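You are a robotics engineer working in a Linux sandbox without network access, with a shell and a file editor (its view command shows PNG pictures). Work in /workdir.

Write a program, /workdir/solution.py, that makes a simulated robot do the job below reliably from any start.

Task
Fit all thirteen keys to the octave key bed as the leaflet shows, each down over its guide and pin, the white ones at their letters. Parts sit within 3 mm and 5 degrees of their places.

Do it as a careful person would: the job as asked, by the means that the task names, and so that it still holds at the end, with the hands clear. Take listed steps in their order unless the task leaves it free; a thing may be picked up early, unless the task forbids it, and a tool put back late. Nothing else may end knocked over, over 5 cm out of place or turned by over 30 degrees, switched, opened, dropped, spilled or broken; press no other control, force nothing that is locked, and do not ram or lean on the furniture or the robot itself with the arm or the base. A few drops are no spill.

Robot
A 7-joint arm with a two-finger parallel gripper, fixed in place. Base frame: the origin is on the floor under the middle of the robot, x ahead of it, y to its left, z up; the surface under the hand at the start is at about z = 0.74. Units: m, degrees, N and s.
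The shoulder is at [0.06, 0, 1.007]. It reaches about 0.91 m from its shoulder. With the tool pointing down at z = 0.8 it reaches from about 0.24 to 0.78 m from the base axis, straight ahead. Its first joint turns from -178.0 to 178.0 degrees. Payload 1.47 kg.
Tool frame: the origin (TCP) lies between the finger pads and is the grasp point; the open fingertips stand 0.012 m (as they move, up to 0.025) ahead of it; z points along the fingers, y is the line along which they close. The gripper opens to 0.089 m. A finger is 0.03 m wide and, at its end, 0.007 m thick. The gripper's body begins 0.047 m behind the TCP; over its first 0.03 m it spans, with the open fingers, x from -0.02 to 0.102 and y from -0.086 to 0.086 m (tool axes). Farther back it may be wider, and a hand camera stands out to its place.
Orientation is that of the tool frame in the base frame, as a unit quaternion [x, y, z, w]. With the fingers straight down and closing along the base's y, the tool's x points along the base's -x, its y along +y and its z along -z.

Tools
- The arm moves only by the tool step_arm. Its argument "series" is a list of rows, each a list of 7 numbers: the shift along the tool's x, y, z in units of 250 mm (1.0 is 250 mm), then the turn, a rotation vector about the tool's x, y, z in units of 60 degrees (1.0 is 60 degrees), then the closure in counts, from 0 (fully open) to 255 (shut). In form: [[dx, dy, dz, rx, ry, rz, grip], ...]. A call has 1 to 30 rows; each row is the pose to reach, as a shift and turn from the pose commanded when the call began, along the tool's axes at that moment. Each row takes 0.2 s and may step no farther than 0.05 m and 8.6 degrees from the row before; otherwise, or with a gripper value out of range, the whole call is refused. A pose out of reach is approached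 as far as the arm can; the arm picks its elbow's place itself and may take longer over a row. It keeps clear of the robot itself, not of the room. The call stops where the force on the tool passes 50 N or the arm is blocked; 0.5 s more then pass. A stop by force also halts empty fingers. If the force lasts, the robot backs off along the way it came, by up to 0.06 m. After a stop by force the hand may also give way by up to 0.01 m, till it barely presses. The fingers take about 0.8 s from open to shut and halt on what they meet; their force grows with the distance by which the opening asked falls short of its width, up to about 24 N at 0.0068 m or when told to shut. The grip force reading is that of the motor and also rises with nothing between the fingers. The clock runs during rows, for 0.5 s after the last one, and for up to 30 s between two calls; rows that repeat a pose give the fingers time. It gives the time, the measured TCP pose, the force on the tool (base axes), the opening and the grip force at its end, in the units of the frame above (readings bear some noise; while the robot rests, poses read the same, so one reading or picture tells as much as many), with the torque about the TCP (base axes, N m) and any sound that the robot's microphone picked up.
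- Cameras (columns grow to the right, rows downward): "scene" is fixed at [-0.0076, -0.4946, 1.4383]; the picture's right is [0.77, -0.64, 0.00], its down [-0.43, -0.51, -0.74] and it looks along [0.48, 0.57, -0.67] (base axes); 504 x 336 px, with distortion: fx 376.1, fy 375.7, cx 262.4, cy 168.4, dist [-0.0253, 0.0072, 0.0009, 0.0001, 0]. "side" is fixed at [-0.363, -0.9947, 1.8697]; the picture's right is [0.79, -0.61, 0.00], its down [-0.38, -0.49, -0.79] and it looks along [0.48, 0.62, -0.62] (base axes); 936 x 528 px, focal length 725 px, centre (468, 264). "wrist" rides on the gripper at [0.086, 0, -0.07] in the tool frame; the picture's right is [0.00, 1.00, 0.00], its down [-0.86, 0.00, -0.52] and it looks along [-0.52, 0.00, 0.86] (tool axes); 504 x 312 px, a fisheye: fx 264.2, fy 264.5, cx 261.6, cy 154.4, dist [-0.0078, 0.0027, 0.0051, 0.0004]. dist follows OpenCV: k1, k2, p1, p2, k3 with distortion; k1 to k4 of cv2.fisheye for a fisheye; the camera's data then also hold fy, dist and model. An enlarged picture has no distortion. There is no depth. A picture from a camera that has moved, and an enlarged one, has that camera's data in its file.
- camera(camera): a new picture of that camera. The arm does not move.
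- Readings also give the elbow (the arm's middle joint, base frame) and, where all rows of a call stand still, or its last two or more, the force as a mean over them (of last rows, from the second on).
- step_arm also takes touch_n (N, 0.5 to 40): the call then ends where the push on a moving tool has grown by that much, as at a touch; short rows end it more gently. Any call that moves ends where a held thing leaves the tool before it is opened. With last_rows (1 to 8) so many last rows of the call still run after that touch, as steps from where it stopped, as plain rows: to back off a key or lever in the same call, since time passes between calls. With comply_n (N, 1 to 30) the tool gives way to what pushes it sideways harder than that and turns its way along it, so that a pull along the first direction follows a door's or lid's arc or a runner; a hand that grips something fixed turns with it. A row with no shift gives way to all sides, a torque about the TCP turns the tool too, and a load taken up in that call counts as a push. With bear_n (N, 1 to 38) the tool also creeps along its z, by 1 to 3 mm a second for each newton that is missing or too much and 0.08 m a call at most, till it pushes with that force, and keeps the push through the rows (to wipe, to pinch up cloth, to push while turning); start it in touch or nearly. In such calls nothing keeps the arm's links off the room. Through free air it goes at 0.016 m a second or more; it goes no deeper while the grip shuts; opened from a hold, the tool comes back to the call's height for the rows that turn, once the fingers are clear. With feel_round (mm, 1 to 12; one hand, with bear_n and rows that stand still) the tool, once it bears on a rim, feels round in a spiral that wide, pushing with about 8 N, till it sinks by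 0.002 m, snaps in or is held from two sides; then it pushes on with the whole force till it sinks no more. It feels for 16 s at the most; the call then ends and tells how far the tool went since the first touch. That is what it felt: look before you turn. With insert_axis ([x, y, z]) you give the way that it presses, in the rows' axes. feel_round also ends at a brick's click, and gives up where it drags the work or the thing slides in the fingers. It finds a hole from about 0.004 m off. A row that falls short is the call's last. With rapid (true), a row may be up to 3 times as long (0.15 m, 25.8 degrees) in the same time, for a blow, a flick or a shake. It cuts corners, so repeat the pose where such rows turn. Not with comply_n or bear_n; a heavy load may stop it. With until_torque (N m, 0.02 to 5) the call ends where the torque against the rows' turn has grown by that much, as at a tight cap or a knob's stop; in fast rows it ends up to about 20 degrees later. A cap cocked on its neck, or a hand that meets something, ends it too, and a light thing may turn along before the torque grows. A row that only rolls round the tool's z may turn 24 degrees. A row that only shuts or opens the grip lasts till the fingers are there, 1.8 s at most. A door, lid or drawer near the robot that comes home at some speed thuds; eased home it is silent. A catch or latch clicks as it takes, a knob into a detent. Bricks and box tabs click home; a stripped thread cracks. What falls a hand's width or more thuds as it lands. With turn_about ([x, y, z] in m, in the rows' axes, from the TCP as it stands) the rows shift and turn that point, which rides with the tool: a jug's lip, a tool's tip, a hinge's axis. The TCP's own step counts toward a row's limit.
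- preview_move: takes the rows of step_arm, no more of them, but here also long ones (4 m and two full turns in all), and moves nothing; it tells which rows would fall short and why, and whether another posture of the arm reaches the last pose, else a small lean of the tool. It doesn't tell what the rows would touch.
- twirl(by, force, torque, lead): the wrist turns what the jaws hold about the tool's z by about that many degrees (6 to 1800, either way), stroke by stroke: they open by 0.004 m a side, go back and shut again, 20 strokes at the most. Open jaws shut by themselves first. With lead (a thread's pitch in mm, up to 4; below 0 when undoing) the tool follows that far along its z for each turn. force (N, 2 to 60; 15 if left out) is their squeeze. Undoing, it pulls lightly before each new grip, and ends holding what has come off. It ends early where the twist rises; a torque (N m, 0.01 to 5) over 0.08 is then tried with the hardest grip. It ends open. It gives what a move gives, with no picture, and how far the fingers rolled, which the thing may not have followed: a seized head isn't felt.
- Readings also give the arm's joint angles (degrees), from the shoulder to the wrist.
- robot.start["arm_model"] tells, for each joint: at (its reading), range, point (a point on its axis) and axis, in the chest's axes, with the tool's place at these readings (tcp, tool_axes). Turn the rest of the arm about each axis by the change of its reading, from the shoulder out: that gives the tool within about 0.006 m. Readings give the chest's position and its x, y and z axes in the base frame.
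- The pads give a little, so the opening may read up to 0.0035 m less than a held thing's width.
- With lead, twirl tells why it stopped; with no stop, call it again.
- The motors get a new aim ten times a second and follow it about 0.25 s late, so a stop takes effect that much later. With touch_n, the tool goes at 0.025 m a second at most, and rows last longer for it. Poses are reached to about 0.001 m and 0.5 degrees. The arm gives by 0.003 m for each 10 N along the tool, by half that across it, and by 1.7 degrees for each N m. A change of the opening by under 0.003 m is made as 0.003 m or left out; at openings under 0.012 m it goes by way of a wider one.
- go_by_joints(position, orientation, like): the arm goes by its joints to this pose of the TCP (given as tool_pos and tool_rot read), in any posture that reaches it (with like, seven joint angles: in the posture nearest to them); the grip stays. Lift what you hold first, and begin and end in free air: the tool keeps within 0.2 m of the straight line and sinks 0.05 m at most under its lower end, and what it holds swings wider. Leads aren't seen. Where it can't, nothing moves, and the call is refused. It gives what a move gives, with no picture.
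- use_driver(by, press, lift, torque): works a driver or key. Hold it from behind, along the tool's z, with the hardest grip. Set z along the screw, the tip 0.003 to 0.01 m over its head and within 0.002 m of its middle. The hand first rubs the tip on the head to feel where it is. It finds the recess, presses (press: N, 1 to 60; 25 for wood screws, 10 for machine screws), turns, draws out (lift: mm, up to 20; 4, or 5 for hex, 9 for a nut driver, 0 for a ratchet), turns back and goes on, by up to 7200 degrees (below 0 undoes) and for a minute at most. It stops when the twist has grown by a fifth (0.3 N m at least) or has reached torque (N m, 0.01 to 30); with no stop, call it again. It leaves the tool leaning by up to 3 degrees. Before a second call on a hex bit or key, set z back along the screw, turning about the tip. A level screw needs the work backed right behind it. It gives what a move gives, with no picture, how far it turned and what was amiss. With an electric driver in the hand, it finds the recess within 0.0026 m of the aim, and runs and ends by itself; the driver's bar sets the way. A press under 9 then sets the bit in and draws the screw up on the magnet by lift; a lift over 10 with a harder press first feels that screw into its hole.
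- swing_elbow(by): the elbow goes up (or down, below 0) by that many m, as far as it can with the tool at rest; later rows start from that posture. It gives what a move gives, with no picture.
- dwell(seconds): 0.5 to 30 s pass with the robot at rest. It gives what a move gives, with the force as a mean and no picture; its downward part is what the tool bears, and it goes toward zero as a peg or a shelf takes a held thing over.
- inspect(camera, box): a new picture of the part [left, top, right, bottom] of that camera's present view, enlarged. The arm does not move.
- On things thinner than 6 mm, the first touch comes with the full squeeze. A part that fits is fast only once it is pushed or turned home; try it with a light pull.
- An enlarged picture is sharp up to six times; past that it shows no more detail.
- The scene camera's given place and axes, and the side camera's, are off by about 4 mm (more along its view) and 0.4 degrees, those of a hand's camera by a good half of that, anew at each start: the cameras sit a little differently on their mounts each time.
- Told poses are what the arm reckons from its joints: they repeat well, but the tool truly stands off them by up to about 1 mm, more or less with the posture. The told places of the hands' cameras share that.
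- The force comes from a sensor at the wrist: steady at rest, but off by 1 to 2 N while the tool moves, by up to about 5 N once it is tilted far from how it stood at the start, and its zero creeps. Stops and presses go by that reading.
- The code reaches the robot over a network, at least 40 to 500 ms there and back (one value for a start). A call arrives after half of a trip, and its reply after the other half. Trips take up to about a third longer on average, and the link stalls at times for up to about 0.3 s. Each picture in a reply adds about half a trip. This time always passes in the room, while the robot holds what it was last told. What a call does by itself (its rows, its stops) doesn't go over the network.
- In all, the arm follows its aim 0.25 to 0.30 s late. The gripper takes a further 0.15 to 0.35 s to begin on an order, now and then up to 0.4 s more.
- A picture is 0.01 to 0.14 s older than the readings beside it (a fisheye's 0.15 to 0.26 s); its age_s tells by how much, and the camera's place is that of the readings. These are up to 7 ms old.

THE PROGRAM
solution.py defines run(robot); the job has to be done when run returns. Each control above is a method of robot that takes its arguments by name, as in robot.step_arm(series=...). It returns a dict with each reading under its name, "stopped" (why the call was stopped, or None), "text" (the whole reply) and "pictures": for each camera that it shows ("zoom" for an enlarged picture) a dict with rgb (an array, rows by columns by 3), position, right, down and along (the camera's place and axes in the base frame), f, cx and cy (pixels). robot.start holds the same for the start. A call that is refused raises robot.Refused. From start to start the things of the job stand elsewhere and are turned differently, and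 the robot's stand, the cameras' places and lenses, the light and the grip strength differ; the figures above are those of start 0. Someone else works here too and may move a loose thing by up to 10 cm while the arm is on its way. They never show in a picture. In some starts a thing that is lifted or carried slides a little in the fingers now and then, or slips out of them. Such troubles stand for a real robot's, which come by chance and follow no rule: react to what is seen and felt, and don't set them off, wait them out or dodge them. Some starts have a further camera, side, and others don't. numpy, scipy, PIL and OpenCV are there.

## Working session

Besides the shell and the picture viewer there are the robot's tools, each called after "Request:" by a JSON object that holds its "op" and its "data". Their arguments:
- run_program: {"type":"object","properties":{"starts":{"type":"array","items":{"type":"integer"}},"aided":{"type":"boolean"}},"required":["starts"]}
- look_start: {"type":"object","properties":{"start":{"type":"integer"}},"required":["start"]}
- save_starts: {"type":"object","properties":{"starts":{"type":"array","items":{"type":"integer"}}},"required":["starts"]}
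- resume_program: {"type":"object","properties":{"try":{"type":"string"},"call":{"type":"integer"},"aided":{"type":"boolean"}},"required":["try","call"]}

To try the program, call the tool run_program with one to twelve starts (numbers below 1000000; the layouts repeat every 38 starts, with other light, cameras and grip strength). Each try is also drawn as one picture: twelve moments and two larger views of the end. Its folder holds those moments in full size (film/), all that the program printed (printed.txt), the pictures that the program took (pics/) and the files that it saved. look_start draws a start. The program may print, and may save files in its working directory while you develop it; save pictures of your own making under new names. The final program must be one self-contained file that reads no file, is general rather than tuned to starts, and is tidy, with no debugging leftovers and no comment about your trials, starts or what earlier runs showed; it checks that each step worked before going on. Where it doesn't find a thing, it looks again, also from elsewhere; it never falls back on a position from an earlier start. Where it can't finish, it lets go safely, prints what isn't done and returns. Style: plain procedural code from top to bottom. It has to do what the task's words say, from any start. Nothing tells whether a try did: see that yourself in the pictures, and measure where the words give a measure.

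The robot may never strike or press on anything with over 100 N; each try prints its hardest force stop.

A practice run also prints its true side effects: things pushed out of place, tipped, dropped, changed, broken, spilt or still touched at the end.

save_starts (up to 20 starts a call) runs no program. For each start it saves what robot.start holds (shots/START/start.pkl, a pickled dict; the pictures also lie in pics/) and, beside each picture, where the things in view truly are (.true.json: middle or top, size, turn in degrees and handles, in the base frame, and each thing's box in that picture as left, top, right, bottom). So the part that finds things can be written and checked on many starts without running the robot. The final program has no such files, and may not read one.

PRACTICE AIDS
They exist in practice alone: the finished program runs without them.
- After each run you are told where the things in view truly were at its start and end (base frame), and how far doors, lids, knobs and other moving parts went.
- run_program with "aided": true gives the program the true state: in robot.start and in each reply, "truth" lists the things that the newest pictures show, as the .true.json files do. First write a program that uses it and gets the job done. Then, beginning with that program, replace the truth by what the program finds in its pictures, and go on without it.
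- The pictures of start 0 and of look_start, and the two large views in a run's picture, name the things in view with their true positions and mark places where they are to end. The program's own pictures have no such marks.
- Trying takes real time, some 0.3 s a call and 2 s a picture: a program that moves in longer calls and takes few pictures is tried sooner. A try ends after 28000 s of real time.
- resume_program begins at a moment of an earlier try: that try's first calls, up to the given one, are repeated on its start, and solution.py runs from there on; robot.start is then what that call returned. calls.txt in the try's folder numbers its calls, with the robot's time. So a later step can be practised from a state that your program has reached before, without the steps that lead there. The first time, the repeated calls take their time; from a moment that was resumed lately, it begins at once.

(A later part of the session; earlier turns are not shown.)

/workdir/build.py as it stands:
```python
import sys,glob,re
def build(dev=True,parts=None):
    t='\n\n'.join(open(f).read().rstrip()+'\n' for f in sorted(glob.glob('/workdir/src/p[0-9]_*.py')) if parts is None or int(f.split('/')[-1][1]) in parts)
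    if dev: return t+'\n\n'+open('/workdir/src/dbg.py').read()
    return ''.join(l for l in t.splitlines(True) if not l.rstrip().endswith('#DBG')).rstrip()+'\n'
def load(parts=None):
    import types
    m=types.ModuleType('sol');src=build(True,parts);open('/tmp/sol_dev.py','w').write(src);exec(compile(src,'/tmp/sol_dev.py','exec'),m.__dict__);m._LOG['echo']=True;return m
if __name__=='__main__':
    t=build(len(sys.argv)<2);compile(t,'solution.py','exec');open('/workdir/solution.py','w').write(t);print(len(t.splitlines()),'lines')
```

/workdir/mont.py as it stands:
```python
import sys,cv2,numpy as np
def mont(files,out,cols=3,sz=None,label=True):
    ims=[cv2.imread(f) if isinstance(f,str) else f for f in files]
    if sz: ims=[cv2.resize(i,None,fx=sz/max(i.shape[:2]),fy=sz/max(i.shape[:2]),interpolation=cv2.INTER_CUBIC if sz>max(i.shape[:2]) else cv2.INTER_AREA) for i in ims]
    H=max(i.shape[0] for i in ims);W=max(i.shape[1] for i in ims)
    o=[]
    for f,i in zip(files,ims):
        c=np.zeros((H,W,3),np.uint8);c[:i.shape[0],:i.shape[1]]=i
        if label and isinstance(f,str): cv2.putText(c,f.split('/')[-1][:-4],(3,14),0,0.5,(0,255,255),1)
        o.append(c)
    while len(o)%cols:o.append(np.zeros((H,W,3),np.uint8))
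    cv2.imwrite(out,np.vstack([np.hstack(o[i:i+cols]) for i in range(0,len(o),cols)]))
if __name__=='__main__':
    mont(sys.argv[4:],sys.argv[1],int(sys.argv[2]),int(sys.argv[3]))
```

Request:
{"op": "run_program", "data": {"starts": [54,55,56,57,59,61,62,63,65,67,68,72]}}

```text
start 54: the program ran to its end; ended at 640 s after 427 calls; force stops 0; side effects: none; picture: runs/032_start54/film.png
truly, at the start (base frame, m): octave key bed middle [0.493, 0.034, 0.762], turned -1.0 degrees; low c note key middle [0.25, -0.003, 0.75], turned 167.0 degrees; d note key middle [0.337, 0.189, 0.75], turned -80.0 degrees; e note key middle [0.537, -0.118, 0.75], turned -90.0 degrees; f note key middle [0.319, -0.272, 0.75], turned -117.0 degrees; g note key middle [0.51, 0.214, 0.75], turned -88.0 degrees; a note key middle [0.516, -0.233, 0.75], turned -87.0 degrees; b note key middle [0.319, 0.333, 0.75], turned 119.0 degrees; high c note key middle [0.486, 0.311, 0.75], turned -83.0 degrees; sharp key middle [0.542, 0.261, 0.755], turned -85.0 degrees; sharp key middle [0.296, 0.244, 0.755], turned -82.0 degrees; sharp key middle [0.483, -0.182, 0.755], turned -97.0 degrees; sharp key middle [0.558, -0.317, 0.755], turned -160.0 degrees; sharp key middle [0.286, -0.14, 0.755], turned 132.0 degrees; key module leaflet middle [0.763, 0.024, 0.873], turned -101.0 degrees
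truly, at the end (base frame, m): octave key bed middle [0.493, 0.034, 0.762], turned -1.0 degrees; low c note key middle [0.41, 0.022, 0.77], turned -1.0 degrees; d note key middle [0.434, 0.022, 0.77], turned -1.0 degrees; e note key middle [0.457, 0.021, 0.77], turned -1.0 degrees; f note key middle [0.481, 0.021, 0.77], turned -1.0 degrees; g note key middle [0.505, 0.02, 0.77], turned -1.0 degrees; a note key middle [0.528, 0.02, 0.77], turned -1.0 degrees; b note key middle [0.552, 0.019, 0.77], turned -2.0 degrees; high c note key middle [0.576, 0.019, 0.77], turned -1.0 degrees; sharp key middle [0.449, 0.046, 0.775], turned -1.0 degrees; sharp key middle [0.544, 0.044, 0.775], turned -1.0 degrees; sharp key middle [0.421, 0.047, 0.775], turned -1.0 degrees; sharp key middle [0.517, 0.045, 0.775], turned -2.0 degrees; sharp key middle [0.49, 0.045, 0.775], turned -2.0 degrees; key module leaflet middle [0.763, 0.024, 0.873], turned -101.0 degrees
truly, parts that move: notebook cover turns from 0 (shut) to 178 (open) degrees: -0 at the start, -0 to -0 on the way, -0 at the end

start 55: the program ran to its end; ended at 796 s after 481 calls; force stops 0; side effects: none; picture: runs/032_start55/film.png
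truly, at the start (base frame, m): octave key bed middle [0.375, 0.469, 0.762], turned 134.0 degrees; low c note key middle [0.324, 0.231, 0.75], turned -45.0 degrees; d note key middle [0.151, 0.403, 0.75], turned -44.0 degrees; e note key middle [0.522, 0.391, 0.75], turned -41.0 degrees; f note key middle [0.498, 0.152, 0.75], turned -47.0 degrees; g note key middle [0.287, 0.605, 0.75], turned -60.0 degrees; a note key middle [0.567, 0.292, 0.75], turned -52.0 degrees; b note key middle [0.083, 0.58, 0.75], turned -47.0 degrees; high c note key middle [0.221, 0.78, 0.75], turned -14.0 degrees; sharp key middle [0.216, 0.641, 0.755], turned -47.0 degrees; sharp key middle [0.114, 0.484, 0.755], turned -18.0 degrees; sharp key middle [0.504, 0.294, 0.755], turned -48.0 degrees; sharp key middle [0.613, 0.212, 0.755], turned -40.0 degrees; sharp key middle [0.334, 0.188, 0.755], turned 130.0 degrees
truly, at the end (base frame, m): octave key bed middle [0.375, 0.469, 0.762], turned 134.0 degrees; low c note key middle [0.443, 0.419, 0.77], turned 134.0 degrees; d note key middle [0.427, 0.436, 0.77], turned 134.0 degrees; e note key middle [0.41, 0.453, 0.77], turned 134.0 degrees; f note key middle [0.393, 0.47, 0.77], turned 135.0 degrees; g note key middle [0.377, 0.487, 0.77], turned 134.0 degrees; a note key middle [0.36, 0.504, 0.77], turned 134.0 degrees; b note key middle [0.344, 0.521, 0.77], turned 135.0 degrees; high c note key middle [0.328, 0.537, 0.77], turned 134.0 degrees; sharp key middle [0.332, 0.497, 0.775], turned 134.0 degrees; sharp key middle [0.35, 0.478, 0.775], turned 134.0 degrees; sharp key middle [0.369, 0.458, 0.775], turned 134.0 degrees; sharp key middle [0.419, 0.409, 0.775], turned 134.0 degrees; sharp key middle [0.399, 0.429, 0.775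], turned 134.0 degrees; key module leaflet middle [0.63, 0.589, 0.873], turned -49.0 degrees
truly, parts that move: notebook cover turns from 0 (shut) to 178 (open) degrees: -0 at the start, -0 to -0 on the way, -0 at the end

start 56: the program ran to its end; ended at 720 s after 463 calls; force stops 0; side effects: none; picture: runs/032_start56/film.png
truly, at the start (base frame, m): octave key bed middle [0.547, -0.008, 0.762], turned 7.0 degrees; low c note key middle [0.331, -0.025, 0.75], turned -152.0 degrees; d note key middle [0.348, 0.157, 0.75], turned -87.0 degrees; e note key middle [0.532, -0.161, 0.75], turned -93.0 degrees; f note key middle [0.34, -0.3, 0.75], turned 111.0 degrees; g note key middle [0.602, 0.167, 0.75], turned -88.0 degrees; a note key middle [0.553, -0.304, 0.75], turned -80.0 degrees; b note key middle [0.452, 0.335, 0.75], turned -76.0 degrees; high c note key middle [0.667, 0.274, 0.75], turned 82.0 degrees; sharp key middle [0.568, 0.212, 0.755], turned -82.0 degrees; sharp key middle [0.407, 0.226, 0.755], turned 47.0 degrees; sharp key middle [0.51, -0.218, 0.755], turned 72.0 degrees; sharp key middle [0.524, -0.371, 0.755], turned -112.0 degrees; sharp key middle [0.372, -0.182, 0.755], turned -108.0 degrees
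truly, at the end (base frame, m): octave key bed middle [0.547, -0.008, 0.762], turned 7.0 degrees; low c note key middle [0.467, -0.032, 0.77], turned 7.0 degrees; d note key middle [0.49, -0.029, 0.77], turned 7.0 degrees; e note key middle [0.514, -0.026, 0.77], turned 7.0 degrees; f note key middle [0.537, -0.023, 0.77], turned 6.0 degrees; g note key middle [0.561, -0.02, 0.77], turned 7.0 degrees; a note key middle [0.584, -0.018, 0.77], turned 7.0 degrees; b note key middle [0.607, -0.015, 0.77], turned 7.0 degrees; high c note key middle [0.631, -0.012, 0.77], turned 7.0 degrees; sharp key middle [0.542, 0.003, 0.775], turned 7.0 degrees; sharp key middle [0.569, 0.006, 0.775], turned 7.0 degrees; sharp key middle [0.473, -0.006, 0.775], turned 6.0 degrees; sharp key middle [0.596, 0.009, 0.775], turned 7.0 degrees; sharp key middle [0.501, -0.003, 0.775], turned 7.0 degrees; key module leaflet middle [0.82, -0.009, 0.873], turned -98.0 degrees
truly, parts that move: notebook cover turns from 0 (shut) to 178 (open) degrees: -0 at the start, -0 to -0 on the way, -0 at the end

start 57: the program ran to its end; ended at 846 s after 469 calls; force stops 0; side effects: none; picture: runs/032_start57/film.png
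truly, at the start (base frame, m): octave key bed middle [0.49, 0.079, 0.762], turned -95.0 degrees; low c note key middle [0.415, -0.078, 0.75], turned -99.0 degrees; d note key middle [0.354, 0.252, 0.75], turned -82.0 degrees; e note key middle [0.661, -0.069, 0.75], turned 1.0 degrees; f note key middle [0.384, -0.187, 0.75], turned 81.0 degrees; g note key middle [0.549, 0.235, 0.75], turned -91.0 degrees; a note key middle [0.604, -0.178, 0.75], turned -88.0 degrees; b note key middle [0.341, 0.41, 0.75], turned -46.0 degrees; high c note key middle [0.502, 0.415, 0.75], turned 135.0 degrees; sharp key middle [0.569, 0.279, 0.755], turned 82.0 degrees; sharp key middle [0.366, 0.304, 0.755], turned -82.0 degrees; sharp key middle [0.577, -0.118, 0.755], turned -91.0 degrees; sharp key middle [0.704, -0.258, 0.755], turned 81.0 degrees; sharp key middle [0.456, -0.139, 0.755], turned -85.0 degrees; key module leaflet middle [0.824, 0.004, 0.873], turned -98.0 degrees
truly, at the end (base frame, m): octave key bed middle [0.49, 0.079, 0.762], turned -95.0 degrees; low c note key middle [0.484, 0.162, 0.77], turned -95.0 degrees; d note key middle [0.481, 0.138, 0.77], turned -95.0 degrees; e note key middle [0.479, 0.115, 0.77], turned -95.0 degrees; f note key middle [0.477, 0.091, 0.77], turned -95.0 degrees; g note key middle [0.476, 0.068, 0.77], turned -95.0 degrees; a note key middle [0.474, 0.045, 0.77], turned -95.0 degrees; b note key middle [0.472, 0.02, 0.77], turned -95.0 degrees; high c note key middle [0.47, -0.003, 0.77], turned -95.0 degrees; sharp key middle [0.508, 0.151, 0.775], turned -95.0 degrees; sharp key middle [0.499, 0.054, 0.775], turned -95.0 degrees; sharp key middle [0.502, 0.082, 0.775], turned -95.0 degrees; sharp key middle [0.497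, 0.027, 0.775], turned -95.0 degrees; sharp key middle [0.505, 0.122, 0.775], turned -95.0 degrees; key module leaflet middle [0.824, 0.004, 0.873], turned -98.0 degrees
truly, parts that move: notebook cover turns from 0 (shut) to 178 (open) degrees: -0 at the start, -0 to -0 on the way, -0 at the end

start 59: the program ran to its end; ended at 640 s after 426 calls; force stops 0; side effects: none; picture: runs/032_start59/film.png
truly, at the start (base frame, m): octave key bed middle [0.404, 0.096, 0.762], turned 178.0 degrees; low c note key middle [0.348, -0.088, 0.75], turned -97.0 degrees; d note key middle [0.343, 0.246, 0.75], turned -93.0 degrees; e note key middle [0.519, -0.072, 0.75], turned -85.0 degrees; f note key middle [0.343, -0.235, 0.75], turned 69.0 degrees; g note key middle [0.516, 0.249, 0.75], turned -92.0 degrees; a note key middle [0.519, -0.203, 0.75], turned -108.0 degrees; b note key middle [0.339, 0.406, 0.75], turned 170.0 degrees; high c note key middle [0.526, 0.411, 0.75], turned 50.0 degrees; sharp key middle [0.527, 0.308, 0.755], turned -99.0 degrees; sharp key middle [0.372, 0.289, 0.755], turned -83.0 degrees; sharp key middle [0.594, -0.133, 0.755], turned 94.0 degrees; sharp key middle [0.548, -0.284, 0.755], turned 100.0 degrees; sharp key middle [0.367, -0.13, 0.755], turned -90.0 degrees
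truly, at the end (base frame, m): octave key bed middle [0.404, 0.096, 0.762], turned 178.0 degrees; low c note key middle [0.487, 0.108, 0.77], turned 178.0 degrees; d note key middle [0.463, 0.108, 0.77], turned 178.0 degrees; e note key middle [0.44, 0.109, 0.77], turned 178.0 degrees; f note key middle [0.416, 0.11, 0.77], turned 178.0 degrees; g note key middle [0.393, 0.11, 0.77], turned 178.0 degrees; a note key middle [0.369, 0.111, 0.77], turned 179.0 degrees; b note key middle [0.346, 0.112, 0.77], turned 178.0 degrees; high c note key middle [0.322, 0.113, 0.77], turned 178.0 degrees; sharp key middle [0.353, 0.086, 0.775], turned 179.0 degrees; sharp key middle [0.38, 0.086, 0.775], turned 178.0 degrees; sharp key middle [0.408, 0.085, 0.775], turned 178.0 degrees; sharp key middle [0.449, 0.084, 0.775], turned 179.0 degrees; sharp key middle [0.477, 0.083, 0.775], turned 178.0 degrees; key module leaflet middle [0.73, 0.139, 0.873], turned -96.0 degrees
truly, parts that move: notebook cover turns from 0 (shut) to 178 (open) degrees: -0 at the start, -0 to -0 on the way, -0 at the end

start 61: the program ran to its end; ended at 606 s after 416 calls; force stops 0; side effects: none; picture: runs/032_start61/film.png
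truly, at the start (base frame, m): octave key bed middle [0.386, 0.453, 0.762], turned -42.0 degrees; low c note key middle [0.399, 0.222, 0.75], turned -35.0 degrees; d note key middle [0.142, 0.425, 0.75], turned -47.0 degrees; e note key middle [0.533, 0.365, 0.75], turned 135.0 degrees; f note key middle [0.516, 0.132, 0.75], turned -35.0 degrees; g note key middle [0.29, 0.58, 0.75], turned -44.0 degrees; a note key middle [0.622, 0.286, 0.75], turned -38.0 degrees; b note key middle [0.083, 0.618, 0.75], turned -47.0 degrees; high c note key middle [0.213, 0.652, 0.75], turned -44.0 degrees; sharp key middle [0.252, 0.63, 0.755], turned 125.0 degrees; sharp key middle [0.096, 0.541, 0.755], turned -32.0 degrees; sharp key middle [0.561, 0.294, 0.755], turned -51.0 degrees; sharp key middle [0.671, 0.217, 0.755], turned 85.0 degrees; sharp key middle [0.398, 0.147, 0.755], turned -40.0 degrees
truly, at the end (base frame, m): octave key bed middle [0.386, 0.453, 0.762], turned -42.0 degrees; low c note key middle [0.315, 0.497, 0.77], turned -41.0 degrees; d note key middle [0.333, 0.482, 0.77], turned -42.0 degrees; e note key middle [0.35, 0.466, 0.77], turned -41.0 degrees; f note key middle [0.368, 0.451, 0.77], turned -42.0 degrees; g note key middle [0.386, 0.435, 0.77], turned -41.0 degrees; a note key middle [0.403, 0.419, 0.77], turned -42.0 degrees; b note key middle [0.421, 0.404, 0.77], turned -42.0 degrees; high c note key middle [0.439, 0.388, 0.77], turned -41.0 degrees; sharp key middle [0.36, 0.491, 0.775], turned -41.0 degrees; sharp key middle [0.411, 0.446, 0.775], turned -42.0 degrees; sharp key middle [0.391, 0.463, 0.775], turned -42.0 degrees; sharp key middle [0.339, 0.51, 0.775], turned -42.0 degrees; sharp key middle [0.431, 0.428, 0.775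], turned -42.0 degrees; key module leaflet middle [0.519, 0.69, 0.873], turned -39.0 degrees
truly, parts that move: notebook cover turns from 0 (shut) to 178 (open) degrees: -0 at the start, -0 to -0 on the way, -0 at the end

start 62: the program ran to its end; ended at 942 s after 534 calls; force stops 0; side effects: none; picture: runs/032_start62/film.png
truly, at the start (base frame, m): octave key bed middle [0.339, 0.458, 0.762], turned 44.0 degrees; low c note key middle [0.344, 0.239, 0.75], turned -55.0 degrees; d note key middle [0.167, 0.366, 0.75], turned 38.0 degrees; e note key middle [0.52, 0.399, 0.75], turned -51.0 degrees; f note key middle [0.432, 0.126, 0.75], turned -52.0 degrees; g note key middle [0.201, 0.549, 0.75], turned -63.0 degrees; a note key middle [0.666, 0.438, 0.75], turned -48.0 degrees; b note key middle [0.016, 0.583, 0.75], turned 167.0 degrees; high c note key middle [0.167, 0.71, 0.75], turned -50.0 degrees; sharp key middle [0.191, 0.642, 0.755], turned -25.0 degrees; sharp key middle [0.052, 0.496, 0.755], turned -27.0 degrees; sharp key middle [0.519, 0.272, 0.755], turned 135.0 degrees; sharp key middle [0.683, 0.336, 0.755], turned -20.0 degrees; sharp key middle [0.441, 0.232, 0.755], turned -45.0 degrees
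truly, at the end (base frame, m): octave key bed middle [0.339, 0.458, 0.762], turned 44.0 degrees; low c note key middle [0.29, 0.39, 0.77], turned 44.0 degrees; d note key middle [0.306, 0.407, 0.77], turned 44.0 degrees; e note key middle [0.324, 0.424, 0.77], turned 44.0 degrees; f note key middle [0.34, 0.44, 0.77], turned 44.0 degrees; g note key middle [0.357, 0.456, 0.77], turned 44.0 degrees; a note key middle [0.374, 0.473, 0.77], turned 44.0 degrees; b note key middle [0.391, 0.489, 0.77], turned 44.0 degrees; high c note key middle [0.408, 0.506, 0.77], turned 44.0 degrees; sharp key middle [0.299, 0.434, 0.775], turned 45.0 degrees; sharp key middle [0.329, 0.464, 0.775], turned 44.0 degrees; sharp key middle [0.348, 0.482, 0.775], turned 44.0 degrees; sharp key middle [0.279, 0.415, 0.775], turned 44.0 degrees; sharp key middle [0.368, 0.501, 0.775], turned 44.0 degrees; key module leaflet middle [0.53, 0.705, 0.873], turned -51.0 degrees
truly, parts that move: notebook cover turns from 0 (shut) to 178 (open) degrees: -0 at the start, -0 to -0 on the way, -0 at the end

start 63: the program ran to its end; ended at 1001 s after 571 calls; force stops 0; side effects: none; picture: runs/032_start63/film.png
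truly, at the start (base frame, m): octave key bed middle [0.436, 0.37, 0.762], turned -41.0 degrees; low c note key middle [0.394, 0.148, 0.75], turned 46.0 degrees; d note key middle [0.222, 0.299, 0.75], turned 12.0 degrees; e note key middle [0.555, 0.247, 0.75], turned -33.0 degrees; f note key middle [0.537, 0.022, 0.75], turned -51.0 degrees; g note key middle [0.36, 0.509, 0.75], turned -44.0 degrees; a note key middle [0.671, 0.181, 0.75], turned -37.0 degrees; b note key middle [0.148, 0.447, 0.75], turned -40.0 degrees; high c note key middle [0.301, 0.634, 0.75], turned 156.0 degrees; sharp key middle [0.316, 0.537, 0.755], turned -62.0 degrees; sharp key middle [0.183, 0.39, 0.755], turned -46.0 degrees; sharp key middle [0.64, 0.24, 0.755], turned -58.0 degrees; sharp key middle [0.716, 0.131, 0.755], turned -38.0 degrees; sharp key middle [0.514, 0.094, 0.755], turned -49.0 degrees
truly, at the end (base frame, m): octave key bed middle [0.436, 0.37, 0.762], turned -41.0 degrees; low c note key middle [0.365, 0.415, 0.77], turned -41.0 degrees; d note key middle [0.383, 0.399, 0.77], turned -41.0 degrees; e note key middle [0.401, 0.384, 0.77], turned -41.0 degrees; f note key middle [0.419, 0.368, 0.77], turned -41.0 degrees; g note key middle [0.436, 0.352, 0.77], turned -41.0 degrees; a note key middle [0.454, 0.337, 0.77], turned -42.0 degrees; b note key middle [0.471, 0.321, 0.77], turned -41.0 degrees; high c note key middle [0.489, 0.305, 0.77], turned -42.0 degrees; sharp key middle [0.41, 0.408, 0.775], turned -41.0 degrees; sharp key middle [0.482, 0.346, 0.775], turned -41.0 degrees; sharp key middle [0.462, 0.363, 0.775], turned -42.0 degrees; sharp key middle [0.389, 0.427, 0.775], turned -42.0 degrees; sharp key middle [0.441, 0.381, 0.775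], turned -41.0 degrees; key module leaflet middle [0.674, 0.5, 0.873], turned -53.0 degrees
truly, parts that move: notebook cover turns from 0 (shut) to 178 (open) degrees: -0 at the start, -0 to -0 on the way, -0 at the end

start 65: the program ran to its end; ended at 625 s after 429 calls; force stops 0; side effects: none; picture: runs/032_start65/film.png
truly, at the start (base frame, m): octave key bed middle [0.467, -0.023, 0.762], turned -2.0 degrees; low c note key middle [0.3, -0.175, 0.75], turned -82.0 degrees; d note key middle [0.346, 0.133, 0.75], turned -88.0 degrees; e note key middle [0.488, -0.183, 0.75], turned -88.0 degrees; f note key middle [0.322, -0.326, 0.75], turned -80.0 degrees; g note key middle [0.535, 0.139, 0.75], turned -94.0 degrees; a note key middle [0.55, -0.3, 0.75], turned 91.0 degrees; b note key middle [0.258, 0.259, 0.75], turned -21.0 degrees; high c note key middle [0.456, 0.299, 0.75], turned 93.0 degrees; sharp key middle [0.533, 0.233, 0.755], turned -71.0 degrees; sharp key middle [0.396, 0.18, 0.755], turned 87.0 degrees; sharp key middle [0.523, -0.233, 0.755], turned -89.0 degrees; sharp key middle [0.514, -0.378, 0.755], turned -92.0 degrees; sharp key middle [0.397, -0.243, 0.755], turned -83.0 degrees; key module leaflet middle [0.756, 0.003, 0.873], turned -82.0 degrees
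truly, at the end (base frame, m): octave key bed middle [0.467, -0.023, 0.762], turned -2.0 degrees; low c note key middle [0.384, -0.034, 0.77], turned -2.0 degrees; d note key middle [0.407, -0.035, 0.77], turned -2.0 degrees; e note key middle [0.431, -0.036, 0.77], turned -2.0 degrees; f note key middle [0.455, -0.037, 0.77], turned -2.0 degrees; g note key middle [0.478, -0.037, 0.77], turned -2.0 degrees; a note key middle [0.502, -0.038, 0.77], turned -2.0 degrees; b note key middle [0.525, -0.039, 0.77], turned -2.0 degrees; high c note key middle [0.549, -0.039, 0.77], turned -2.0 degrees; sharp key middle [0.464, -0.012, 0.775], turned -2.0 degrees; sharp key middle [0.491, -0.013, 0.775], turned -2.0 degrees; sharp key middle [0.518, -0.013, 0.775], turned -2.0 degrees; sharp key middle [0.394, -0.009, 0.775], turned -1.0 degrees; sharp key middle [0.422, -0.011, 0.775], turned -1.0 degrees; key module leaflet middle [0.756, 0.003, 0.873], turned -82.0 degrees
truly, parts that move: notebook cover turns from 0 (shut) to 178 (open) degrees: -0 at the start, -0 to -0 on the way, -0 at the end

start 67: the program ran to its end; ended at 578 s after 396 calls; force stops 0; side effects: none; picture: runs/032_start67/film.png
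truly, at the start (base frame, m): octave key bed middle [0.403, 0.515, 0.762], turned -38.0 degrees; low c note key middle [0.413, 0.291, 0.75], turned -45.0 degrees; d note key middle [0.175, 0.446, 0.75], turned -12.0 degrees; e note key middle [0.549, 0.429, 0.75], turned -48.0 degrees; f note key middle [0.549, 0.2, 0.75], turned -38.0 degrees; g note key middle [0.247, 0.603, 0.75], turned -49.0 degrees; a note key middle [0.588, 0.333, 0.75], turned -37.0 degrees; b note key middle [0.046, 0.601, 0.75], turned 9.0 degrees; high c note key middle [0.153, 0.708, 0.75], turned 141.0 degrees; sharp key middle [0.249, 0.68, 0.755], turned -31.0 degrees; sharp key middle [0.14, 0.557, 0.755], turned -45.0 degrees; sharp key middle [0.578, 0.405, 0.755], turned -46.0 degrees; sharp key middle [0.737, 0.435, 0.755], turned -117.0 degrees; sharp key middle [0.452, 0.21, 0.755], turned -58.0 degrees
truly, at the end (base frame, m): octave key bed middle [0.403, 0.515, 0.762], turned -38.0 degrees; low c note key middle [0.33, 0.556, 0.77], turned -38.0 degrees; d note key middle [0.348, 0.541, 0.77], turned -38.0 degrees; e note key middle [0.367, 0.526, 0.77], turned -38.0 degrees; f note key middle [0.385, 0.512, 0.77], turned -39.0 degrees; g note key middle [0.404, 0.497, 0.77], turned -38.0 degrees; a note key middle [0.423, 0.483, 0.77], turned -38.0 degrees; b note key middle [0.441, 0.468, 0.77], turned -38.0 degrees; high c note key middle [0.459, 0.453, 0.77], turned -38.0 degrees; sharp key middle [0.353, 0.57, 0.775], turned -38.0 degrees; sharp key middle [0.429, 0.509, 0.775], turned -39.0 degrees; sharp key middle [0.375, 0.552, 0.775], turned -38.0 degrees; sharp key middle [0.45, 0.493, 0.775], turned -39.0 degrees; sharp key middle [0.407, 0.526, 0.775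], turned -38.0 degrees; key module leaflet middle [0.603, 0.716, 0.873], turned -44.0 degrees
truly, parts that move: notebook cover turns from 0 (shut) to 178 (open) degrees: -0 at the start, -0 to -0 on the way, -0 at the end

start 68: the program ran to its end; ended at 670 s after 398 calls; force stops 0; side effects: none; picture: runs/032_start68/film.png
truly, at the start (base frame, m): octave key bed middle [0.405, 0.384, 0.762], turned -45.0 degrees; low c note key middle [0.339, 0.187, 0.75], turned -167.0 degrees; d note key middle [0.177, 0.396, 0.75], turned -57.0 degrees; e note key middle [0.511, 0.273, 0.75], turned -34.0 degrees; f note key middle [0.523, 0.076, 0.75], turned -38.0 degrees; g note key middle [0.312, 0.499, 0.75], turned -46.0 degrees; a note key middle [0.66, 0.25, 0.75], turned -46.0 degrees; b note key middle [0.065, 0.459, 0.75], turned 46.0 degrees; high c note key middle [0.19, 0.626, 0.75], turned -51.0 degrees; sharp key middle [0.318, 0.605, 0.755], turned -25.0 degrees; sharp key middle [0.16, 0.499, 0.755], turned -11.0 degrees; sharp key middle [0.573, 0.244, 0.755], turned -65.0 degrees; sharp key middle [0.748, 0.238, 0.755], turned -84.0 degrees; sharp key middle [0.438, 0.102, 0.755], turned 163.0 degrees
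truly, at the end (base frame, m): octave key bed middle [0.405, 0.384, 0.762], turned -45.0 degrees; low c note key middle [0.337, 0.433, 0.77], turned -45.0 degrees; d note key middle [0.354, 0.417, 0.77], turned -45.0 degrees; e note key middle [0.371, 0.4, 0.77], turned -45.0 degrees; f note key middle [0.387, 0.383, 0.77], turned -45.0 degrees; g note key middle [0.404, 0.367, 0.77], turned -45.0 degrees; a note key middle [0.421, 0.35, 0.77], turned -45.0 degrees; b note key middle [0.437, 0.333, 0.77], turned -45.0 degrees; high c note key middle [0.454, 0.316, 0.77], turned -45.0 degrees; sharp key middle [0.449, 0.357, 0.775], turned -45.0 degrees; sharp key middle [0.411, 0.395, 0.775], turned -45.0 degrees; sharp key middle [0.362, 0.444, 0.775], turned -45.0 degrees; sharp key middle [0.43, 0.375, 0.775], turned -44.0 degrees; sharp key middle [0.382, 0.424, 0.775], turned -45.0 degrees; key module leaflet middle [0.578, 0.613, 0.873], turned -48.0 degrees
truly, parts that move: notebook cover turns from 0 (shut) to 178 (open) degrees: -0 at the start, -0 to -0 on the way, -0 at the end

start 72: the program ran to its end; ended at 1621 s after 662 calls; force stops 0; side effects: none; picture: runs/032_start72/film.png
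truly, at the start (base frame, m): octave key bed middle [0.4, 0.506, 0.762], turned -44.0 degrees; low c note key middle [0.408, 0.288, 0.75], turned -40.0 degrees; d note key middle [0.17, 0.488, 0.75], turned -49.0 degrees; e note key middle [0.522, 0.426, 0.75], turned -46.0 degrees; f note key middle [0.468, 0.177, 0.75], turned -29.0 degrees; g note key middle [0.287, 0.638, 0.75], turned -21.0 degrees; a note key middle [0.591, 0.297, 0.75], turned -142.0 degrees; b note key middle [0.08, 0.647, 0.75], turned -94.0 degrees; high c note key middle [0.187, 0.789, 0.75], turned 140.0 degrees; sharp key middle [0.21, 0.709, 0.755], turned -40.0 degrees; sharp key middle [0.134, 0.55, 0.755], turned -52.0 degrees; sharp key middle [0.613, 0.456, 0.755], turned -49.0 degrees; sharp key middle [0.68, 0.409, 0.755], turned 37.0 degrees; sharp key middle [0.425, 0.235, 0.755], turned -36.0 degrees
truly, at the end (base frame, m): octave key bed middle [0.4, 0.506, 0.762], turned -44.0 degrees; low c note key middle [0.331, 0.553, 0.77], turned -43.0 degrees; d note key middle [0.348, 0.537, 0.77], turned -43.0 degrees; e note key middle [0.365, 0.52, 0.77], turned -43.0 degrees; f note key middle [0.382, 0.504, 0.77], turned -43.0 degrees; g note key middle [0.399, 0.488, 0.77], turned -43.0 degrees; a note key middle [0.416, 0.472, 0.77], turned -44.0 degrees; b note key middle [0.433, 0.455, 0.77], turned -43.0 degrees; high c note key middle [0.137, 0.791, 0.75], turned 135.0 degrees; sharp key middle [0.355, 0.565, 0.775], turned -43.0 degrees; sharp key middle [0.405, 0.517, 0.775], turned -44.0 degrees; sharp key middle [0.375, 0.545, 0.775], turned -43.0 degrees; sharp key middle [0.445, 0.479, 0.775], turned -43.0 degrees; sharp key middle [0.425, 0.498, 0.775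], turned -43.0 degrees; key module leaflet middle [0.539, 0.748, 0.873], turned -41.0 degrees
truly, parts that move: notebook cover turns from 0 (shut) to 178 (open) degrees: -0 at the start, -0 to -0 on the way, -0 at the end
Stopped: no way to grip the key
Not fitted: high C
```

View /workdir/runs/032_start72/film.png

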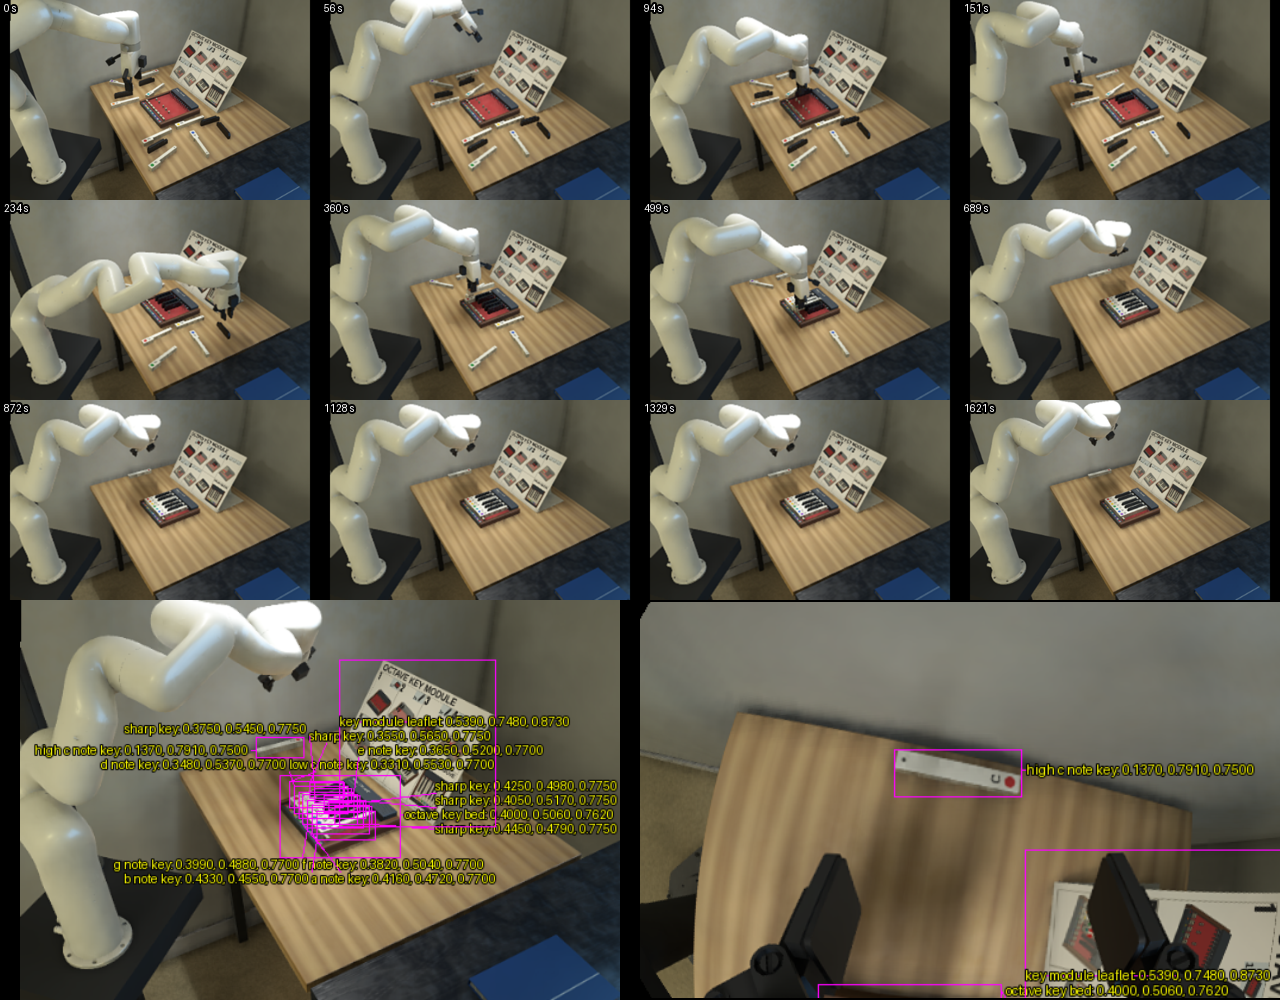

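```bash
cd /workdir; ls runs/032_start72/pics | tail -100 | tr '\n' ' '; sed -n 440,560p runs/032_start72/calls.txt | tr '\n' ';'; ls runs | grep "start34\|start72"; cat replay.py | head -60
```

```text
610_zoom.json 610_zoom.png 612_zoom.json 612_zoom.png 615_zoom.json 615_zoom.png 617_zoom.json 617_zoom.png 619_zoom.json 619_zoom.png 621_zoom.json 621_zoom.png 625_zoom.json 625_zoom.png 627_zoom.json 627_zoom.png 629_zoom.json 629_zoom.png 631_zoom.json 631_zoom.png 634_zoom.json 634_zoom.png 636_zoom.json 636_zoom.png 638_zoom.json 638_zoom.png 640_zoom.json 640_zoom.png 644_zoom.json 644_zoom.png 646_zoom.json 646_zoom.png 648_zoom.json 648_zoom.png 650_zoom.json 650_zoom.png 653_zoom.json 653_zoom.png 655_zoom.json 655_zoom.png 657_zoom.json 657_zoom.png 659_zoom.json 659_zoom.png 663_zoom.json 663_zoom.png 665_zoom.json 665_zoom.png 667_zoom.json 667_zoom.png 669_zoom.json 669_zoom.png 672_zoom.json 672_zoom.png 674_zoom.json 674_zoom.png 676_zoom.json 676_zoom.png 678_zoom.json 678_zoom.png 681_zoom.json 681_zoom.png 683_zoom.json 683_zoom.png 685_zoom.json 685_zoom.png 688_zoom.json 688_zoom.png 691_zoom.json 691_zoom.png 693_zoom.json 693_zoom.png 695_zoom.json 695_zoom.png 697_zoom.json 697_zoom.png 700_zoom.json 700_zoom.png 702_zoom.json 702_zoom.png 704_zoom.json 704_zoom.png 706_zoom.json 706_zoom.png 710_zoom.json 710_zoom.png 712_zoom.json 712_zoom.png 714_zoom.json 714_zoom.png 716_zoom.json 716_zoom.png 719_zoom.json 719_zoom.png 721_zoom.json 721_zoom.png 723_zoom.json 723_zoom.png 725_zoom.json 725_zoom.png 440 794.9 s step_arm;441 795.1 s inspect;442 796.9 s step_arm;443 797.1 s inspect;444 800.8 s step_arm;445 801.1 s inspect;446 825.6 s step_arm;447 828.2 s step_arm;448 828.4 s inspect;449 830.9 s step_arm;450 831.1 s inspect;451 833.0 s step_arm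;452 833.2 s inspect;453 836.9 s step_arm;454 837.1 s inspect;455 860.8 s step_arm;456 863.4 s step_arm;457 863.7 s inspect;458 866.2 s step_arm;459 866.4 s inspect;460 868.3 s step_arm;461 868.7 s inspect;462 872.4 s step_arm;463 872.6 s inspect;464 897.2 s step_arm;465 899.9 s step_arm;466 900.0 s inspect;467 902.5 s step_arm;468 902.7 s inspect;469 904.6 s step_arm;470 904.8 s inspect;471 908.5 s step_arm;472 908.7 s inspect;473 932.2 s step_arm;474 934.8 s step_arm;475 935.0 s inspect;476 937.5 s step_arm;477 937.7 s inspect;478 939.6 s step_arm;479 939.8 s inspect;480 943.5 s step_arm;481 943.7 s inspect;482 965.1 s step_arm;483 967.7 s step_arm;484 967.9 s inspect;485 970.4 s step_arm;486 970.6 s inspect;487 972.5 s step_arm;488 972.6 s inspect;489 976.3 s step_arm;490 976.5 s inspect;491 997.5 s step_arm;492 1000.0 s step_arm;493 1000.2 s inspect;494 1002.7 s step_arm;495 1002.9 s inspect;496 1004.8 s step_arm;497 1005.0 s inspect;498 1008.6 s step_arm;499 1008.9 s inspect;500 1029.8 s step_arm;501 1032.4 s step_arm;502 1032.6 s inspect;503 1035.1 s step_arm;504 1035.3 s inspect;505 1037.1 s step_arm;506 1037.3 s inspect;507 1041.0 s step_arm;508 1041.2 s inspect;509 1062.9 s step_arm;510 1065.5 s step_arm;511 1065.7 s inspect;512 1068.2 s step_arm;513 1068.4 s inspect;514 1070.2 s step_arm;515 1070.4 s inspect;516 1074.1 s step_arm;517 1074.3 s inspect;518 1095.6 s step_arm;519 1098.1 s step_arm;520 1098.3 s inspect;521 1100.8 s step_arm;522 1101.0 s inspect;523 1102.9 s step_arm;524 1103.1 s inspect;525 1106.8 s step_arm;526 1107.0 s inspect;527 1127.9 s step_arm;528 1130.4 s step_arm;529 1130.6 s inspect;530 1133.1 s step_arm;531 1133.3 s inspect;532 1135.2 s step_arm;533 1135.4 s inspect;534 1139.2 s step_arm;535 1139.4 s inspect;536 1160.4 s step_arm;537 1163.0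 s step_arm;538 1163.2 s inspect;539 1165.6 s step_arm;540 1165.8 s inspect;541 1167.7 s step_arm;542 1167.9 s inspect;543 1171.6 s step_arm;544 1171.8 s inspect;545 1193.2 s step_arm;546 1195.7 s step_arm;547 1195.9 s inspect;548 1198.4 s step_arm;549 1198.6 s inspect;550 1200.5 s step_arm;551 1200.7 s inspect;552 1204.4 s step_arm;553 1204.6 s inspect;554 1225.9 s step_arm;555 1228.4 s step_arm;556 1228.6 s inspect;557 1231.1 s step_arm;558 1231.3 s inspect;559 1233.2 s step_arm;560 1233.4 s inspect;024_start34
032_start72
"""Load kept views of a run: views(run) -> list of (name, view, items, state); sets world."""
import sys,glob,os,json,pickle; sys.path.insert(0,'/workdir')
from build import load
m=load();globals().update({k:v for k,v in m.__dict__.items() if not k.startswith('__')})
MODELS={x['name']:x for x in WHITES+[SHARP]};MODELS['bed']=BED
def kept(f):
    slim,items,st=pickle.load(open(f,'rb'))
    world.update({k:st[k] for k in ("bed","leaflet","wall","eye","mount","table","doubt","reading")})
    world['fitted']=[s for s in SEATS if s['name'] in st['fitted']]
    world['loose']=[{'model':MODELS[n],'pose':p,'score':1,'round':0} for n,p in st['loose']]
    world['held']=st['held'] and {'model':MODELS[st['held'][0]],'pose':st['held'][1]}
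    v=make_view(slim['lens']);return v,[(MODELS[n],p,s) for n,p,s in items]
def show(view,items,box=None,sc=4,gamma=.6):
    im=np.uint8(255*(view['rgb'][:,:,::-1]/255)**gamma)
    x0,y0,x1,y1=box or (0,0,im.shape[1],im.shape[0])
    im=cv2.resize(im[y0:y1,x0:x1],None,fx=sc,fy=sc,interpolation=cv2.INTER_CUBIC)
    for (model,pose,solids),c in zip(items,[(0,255,0),(255,0,255),(0,255,255)]*9):
        _,sp,_,_=seen_edges(view,model,pose,solids)
        for p in (sp-(x0,y0)+.5)*sc-.5: cv2.circle(im,(int(p[0]*16),int(p[1]*16)),20,c,-1,cv2.LINE_AA,4)
    return im
```

```bash
cd /workdir; ls runs/032_start72/film; ls runs/024_start34/dbg | tail -5; grep -n "high C\|wall\|push" runs/024_start34/log.txt | cut -c1-220 | tail -30; sed -n 385,440p runs/032_start72/calls.txt | tr '\n' ';'; sed -n 40,60p src/dbg.py
```

```text
00_0s.png
01_56s.png
02_94s.png
03_151s.png
04_234s.png
05_360s.png
06_499s.png
07_689s.png
08_872s.png
09_1128s.png
10_1329s.png
11_1621s.png
099_fallen.pkl
100_final.jpg
100_final.pkl
101_final.jpg
101_final.pkl
20:[13.7|7] wall score 0.44
23:[13.7|7] leaflet [535.28 750.47 739.59  -0.06   0.05 -40.78] wall [  0.71  -0.71   0.   496.06]
63:[46.1|23] bar True 415.49 302.94 52 [('low C', 0.69), ('high C', 0.55)]
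107:[55.5|27] bar True 176.94 784.40 48 [('low C', 0.68), ('high C', 0.87)]
118:[55.5|27] keys [('G', 0.73, 286, 638, -21), ('high C', 0.87, 186, 790, 139)]
151:[63.5|31] bar True 406.71 291.37 52 [('low C', 0.82), ('high C', 0.69)]
238:[85.3|40] gone? high C 0.78 166
241:[85.3|40] bar True 182.00 785.80 56 [('low C', 0.58), ('high C', 0.72)]
261:[85.3|40] keys [('high C', 0.72, 187, 791, 139), ('G', 0.69, 286, 638, -22), ('B', 0.73, 80, 648, -94), ('sharp', 0.62, 210, 709, -41)]
279:[96.2|45] bar True 404.10 293.63 48 [('low C', 0.72), ('D', 0.0), ('high C', 0.53)]
1081:[682.3|403] ===== high C
1082:[682.3|403] grip high C 35.67 [ -0.    66.65  35.37 116.4  116.4  -20.53] 29.60
1086:[689.8|405] confirm high C [array([0.99, 1.  ])] [-1.46 -0.13  0.04  0.08 -0.01 -0.03]
1100:[701.3|412] in hand high C 0.83 65 [-0.17 -1.68  0.02  0.02 -0.06  0.1 ] free 0.85 [ 0.01 -0.8  -0.17 -0.14 -0.03 -0.02]
1108:[710.9|416] ===== high C
1109:[710.9|416] grip high C 0.00 [ -0.   -48.    36.9  127.28 127.28   0.  ] 32.60
1114:[714.5|419] confirm high C [array([1. , 0.5])] [ 0.91  2.01  0.29  0.01 -0.    0.42]
1128:[731.3|427] in hand high C 0.70 56 [-0.05 -0.66  0.01 -0.01  0.02 -0.2 ] free 0.90 [-0.28 -1.87 -3.46 -2.14 -0.02  0.36]
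1134:[734.0|429] in hand high C 0.88 56 [-0.01 -0.12  0.03 -0.01 -0.02  0.03] free 0.91 [ 0.15  0.46 -0.64 -1.33 -0.   -0.16]
1184:[773.2|453] in hand high C 0.84 58 [ 0.12  0.13 -0.   -0.01 -0.01 -0.12] free 0.91 [ 0.01  0.56 -0.21 -0.93  0.   -0.03]
1192:[777.2|456] seated high C [0.5, 0.69, 0.65] [ 0.37  4.03  6.43  0.01 -0.14  0.12]
1193:[777.2|456] NOTE press high C
1200:[783.5|460] seated high C [0.42, 0.68, 0.81] [0.3  0.48 9.18 0.   0.06 0.13]
1201:[783.5|460] TROUBLE the key high C is not down in its seat
1221:[798.6|470] NOTE look round high C 4 0.89 [451.14 440.47 760.09   0.93   1.89 -43.53]
1244:[812.8|474] seated high C [0.8, 0.83, 0.61] [ 0.53 -0.11  0.52 -0.    0.46  0.05]
385 605.8 s step_arm;386 607.4 s step_arm;387 607.6 s inspect;388 614.0 s step_arm;389 615.8 s step_arm;390 616.0 s inspect;391 618.0 s step_arm;392 619.1 s step_arm;393 621.4 s step_arm;394 623.4 s step_arm;395 625.4 s step_arm;396 626.8 s step_arm;397 628.8 s step_arm;398 634.4 s step_arm;399 634.6 s inspect;400 650.4 s step_arm;401 653.5 s step_arm;402 653.7 s inspect;403 655.5 s go_by_joints;404 657.9 s step_arm;405 658.1 s inspect;406 660.0 s step_arm;407 660.2 s inspect;408 663.9 s step_arm;409 664.0 s inspect;410 686.3 s step_arm;411 688.8 s step_arm;412 689.0 s inspect;413 691.5 s step_arm;414 691.7 s inspect;415 693.5 s step_arm;416 693.7 s inspect;417 697.4 s step_arm;418 697.6 s inspect;419 719.6 s step_arm;420 722.2 s step_arm;421 722.4 s inspect;422 724.9 s step_arm;423 725.1 s inspect;424 727.0 s step_arm;425 727.1 s inspect;426 730.8 s step_arm;427 731.0 s inspect;428 754.5 s step_arm;429 757.0 s step_arm;430 757.2 s inspect;431 759.7 s step_arm;432 759.9 s inspect;433 761.8 s step_arm;434 762.2 s inspect;435 765.9 s step_arm;436 766.0 s inspect;437 789.6 s step_arm;438 792.2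 s step_arm;439 792.4 s inspect;440 794.9 s step_arm;    world["fitted"] = [s for s in SEATS if s["name"] in st["fitted"]]
    world["loose"] = [{"model": models[n], "pose": p, "score": .9, "round": 0} for n, p in st["loose"]]
    world["ground"] = st.get("ground") or [k["pose"][:2, 3] for k in world["loose"]]
    world["round"] = 1
```

```bash
cd /workdir; ls runs/032_start72/pics | grep png | tr '\n' ' ' | cut -c1-2500; python3 mont.py /tmp/m.png 3 520 runs/032_start72/film/0[0-7]*.png
```

```text
000_scene.png 000_side.png 000_wrist.png 004_zoom.png 006_wrist.png 009_wrist.png 012_zoom.png 014_zoom.png 017_zoom.png 020_zoom.png 023_zoom.png 025_zoom.png 028_zoom.png 030_zoom.png 033_zoom.png 036_zoom.png 038_zoom.png 041_zoom.png 051_zoom.png 053_zoom.png 073_zoom.png 077_zoom.png 079_zoom.png 089_zoom.png 091_zoom.png 105_zoom.png 108_zoom.png 111_zoom.png 120_zoom.png 122_zoom.png 136_zoom.png 140_zoom.png 142_zoom.png 151_zoom.png 153_zoom.png 167_zoom.png 170_zoom.png 173_zoom.png 181_zoom.png 188_zoom.png 200_zoom.png 202_zoom.png 219_zoom.png 222_zoom.png 225_zoom.png 233_zoom.png 236_zoom.png 248_zoom.png 251_zoom.png 254_zoom.png 263_zoom.png 265_zoom.png 277_zoom.png 280_zoom.png 282_zoom.png 290_zoom.png 293_zoom.png 306_zoom.png 310_zoom.png 312_zoom.png 320_zoom.png 322_zoom.png 335_zoom.png 338_zoom.png 340_zoom.png 349_zoom.png 351_zoom.png 363_zoom.png 366_zoom.png 368_zoom.png 376_zoom.png 379_zoom.png 390_zoom.png 393_zoom.png 395_zoom.png 403_zoom.png 409_zoom.png 417_zoom.png 420_zoom.png 431_zoom.png 434_zoom.png 437_zoom.png 447_zoom.png 451_zoom.png 454_zoom.png 456_zoom.png 458_zoom.png 462_zoom.png 464_zoom.png 466_zoom.png 468_zoom.png 471_zoom.png 473_zoom.png 476_zoom.png 478_zoom.png 481_zoom.png 483_zoom.png 485_zoom.png 488_zoom.png 491_zoom.png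 493_zoom.png 495_zoom.png 497_zoom.png 501_zoom.png 503_zoom.png 505_zoom.png 507_zoom.png 510_zoom.png 512_zoom.png 514_zoom.png 517_zoom.png 520_zoom.png 522_zoom.png 524_zoom.png 526_zoom.png 530_zoom.png 532_zoom.png 534_zoom.png 536_zoom.png 539_zoom.png 541_zoom.png 543_zoom.png 545_zoom.png 549_zoom.png 551_zoom.png 553_zoom.png 555_zoom.png 558_zoom.png 560_zoom.png 562_zoom.png 564_zoom.png 568_zoom.png 570_zoom.png 572_zoom.png 574_zoom.png 577_zoom.png 579_zoom.png 581_zoom.png 583_zoom.png 587_zoom.png 589_zoom.png 591_zoom.png 593_zoom.png 596_zoom.png 598_zoom.png 600_zoom.png 602_zoom.png 606_zoom.png 608_zoom.png 610_zoom.png 612_zoom.png 615_zoom.png 617_zoom.png 619_zoom.png 621_zoom.png 625_zoom.png 627_zoom.png 629_zoom.png 631_zoom.png 634_zoom.png 636_zoom.png 638_zoom.png 640_zoom.png 644_zoom.png 646_zoom.png 648_zoom.png 650_zoom.png 653_zoom.png 655_zoom.png 657_zoom.png 659_zoom.png 663_zoom.png 665_zoom.png 667_zoom.png 669_zoom.png 672_zoom.png 674_zoom.png 676_zoom.png 678_zoom.png 681_zoom.png 683_zoom.png 685_zoom.png 688_zoom.png 691_zoom.png 693_zoom.png 695_zoom.png 697_zoom.png 700_zoom.png 702_zoom.png 704_zoom.png 706_zoom.png 710_zoom.png 
```

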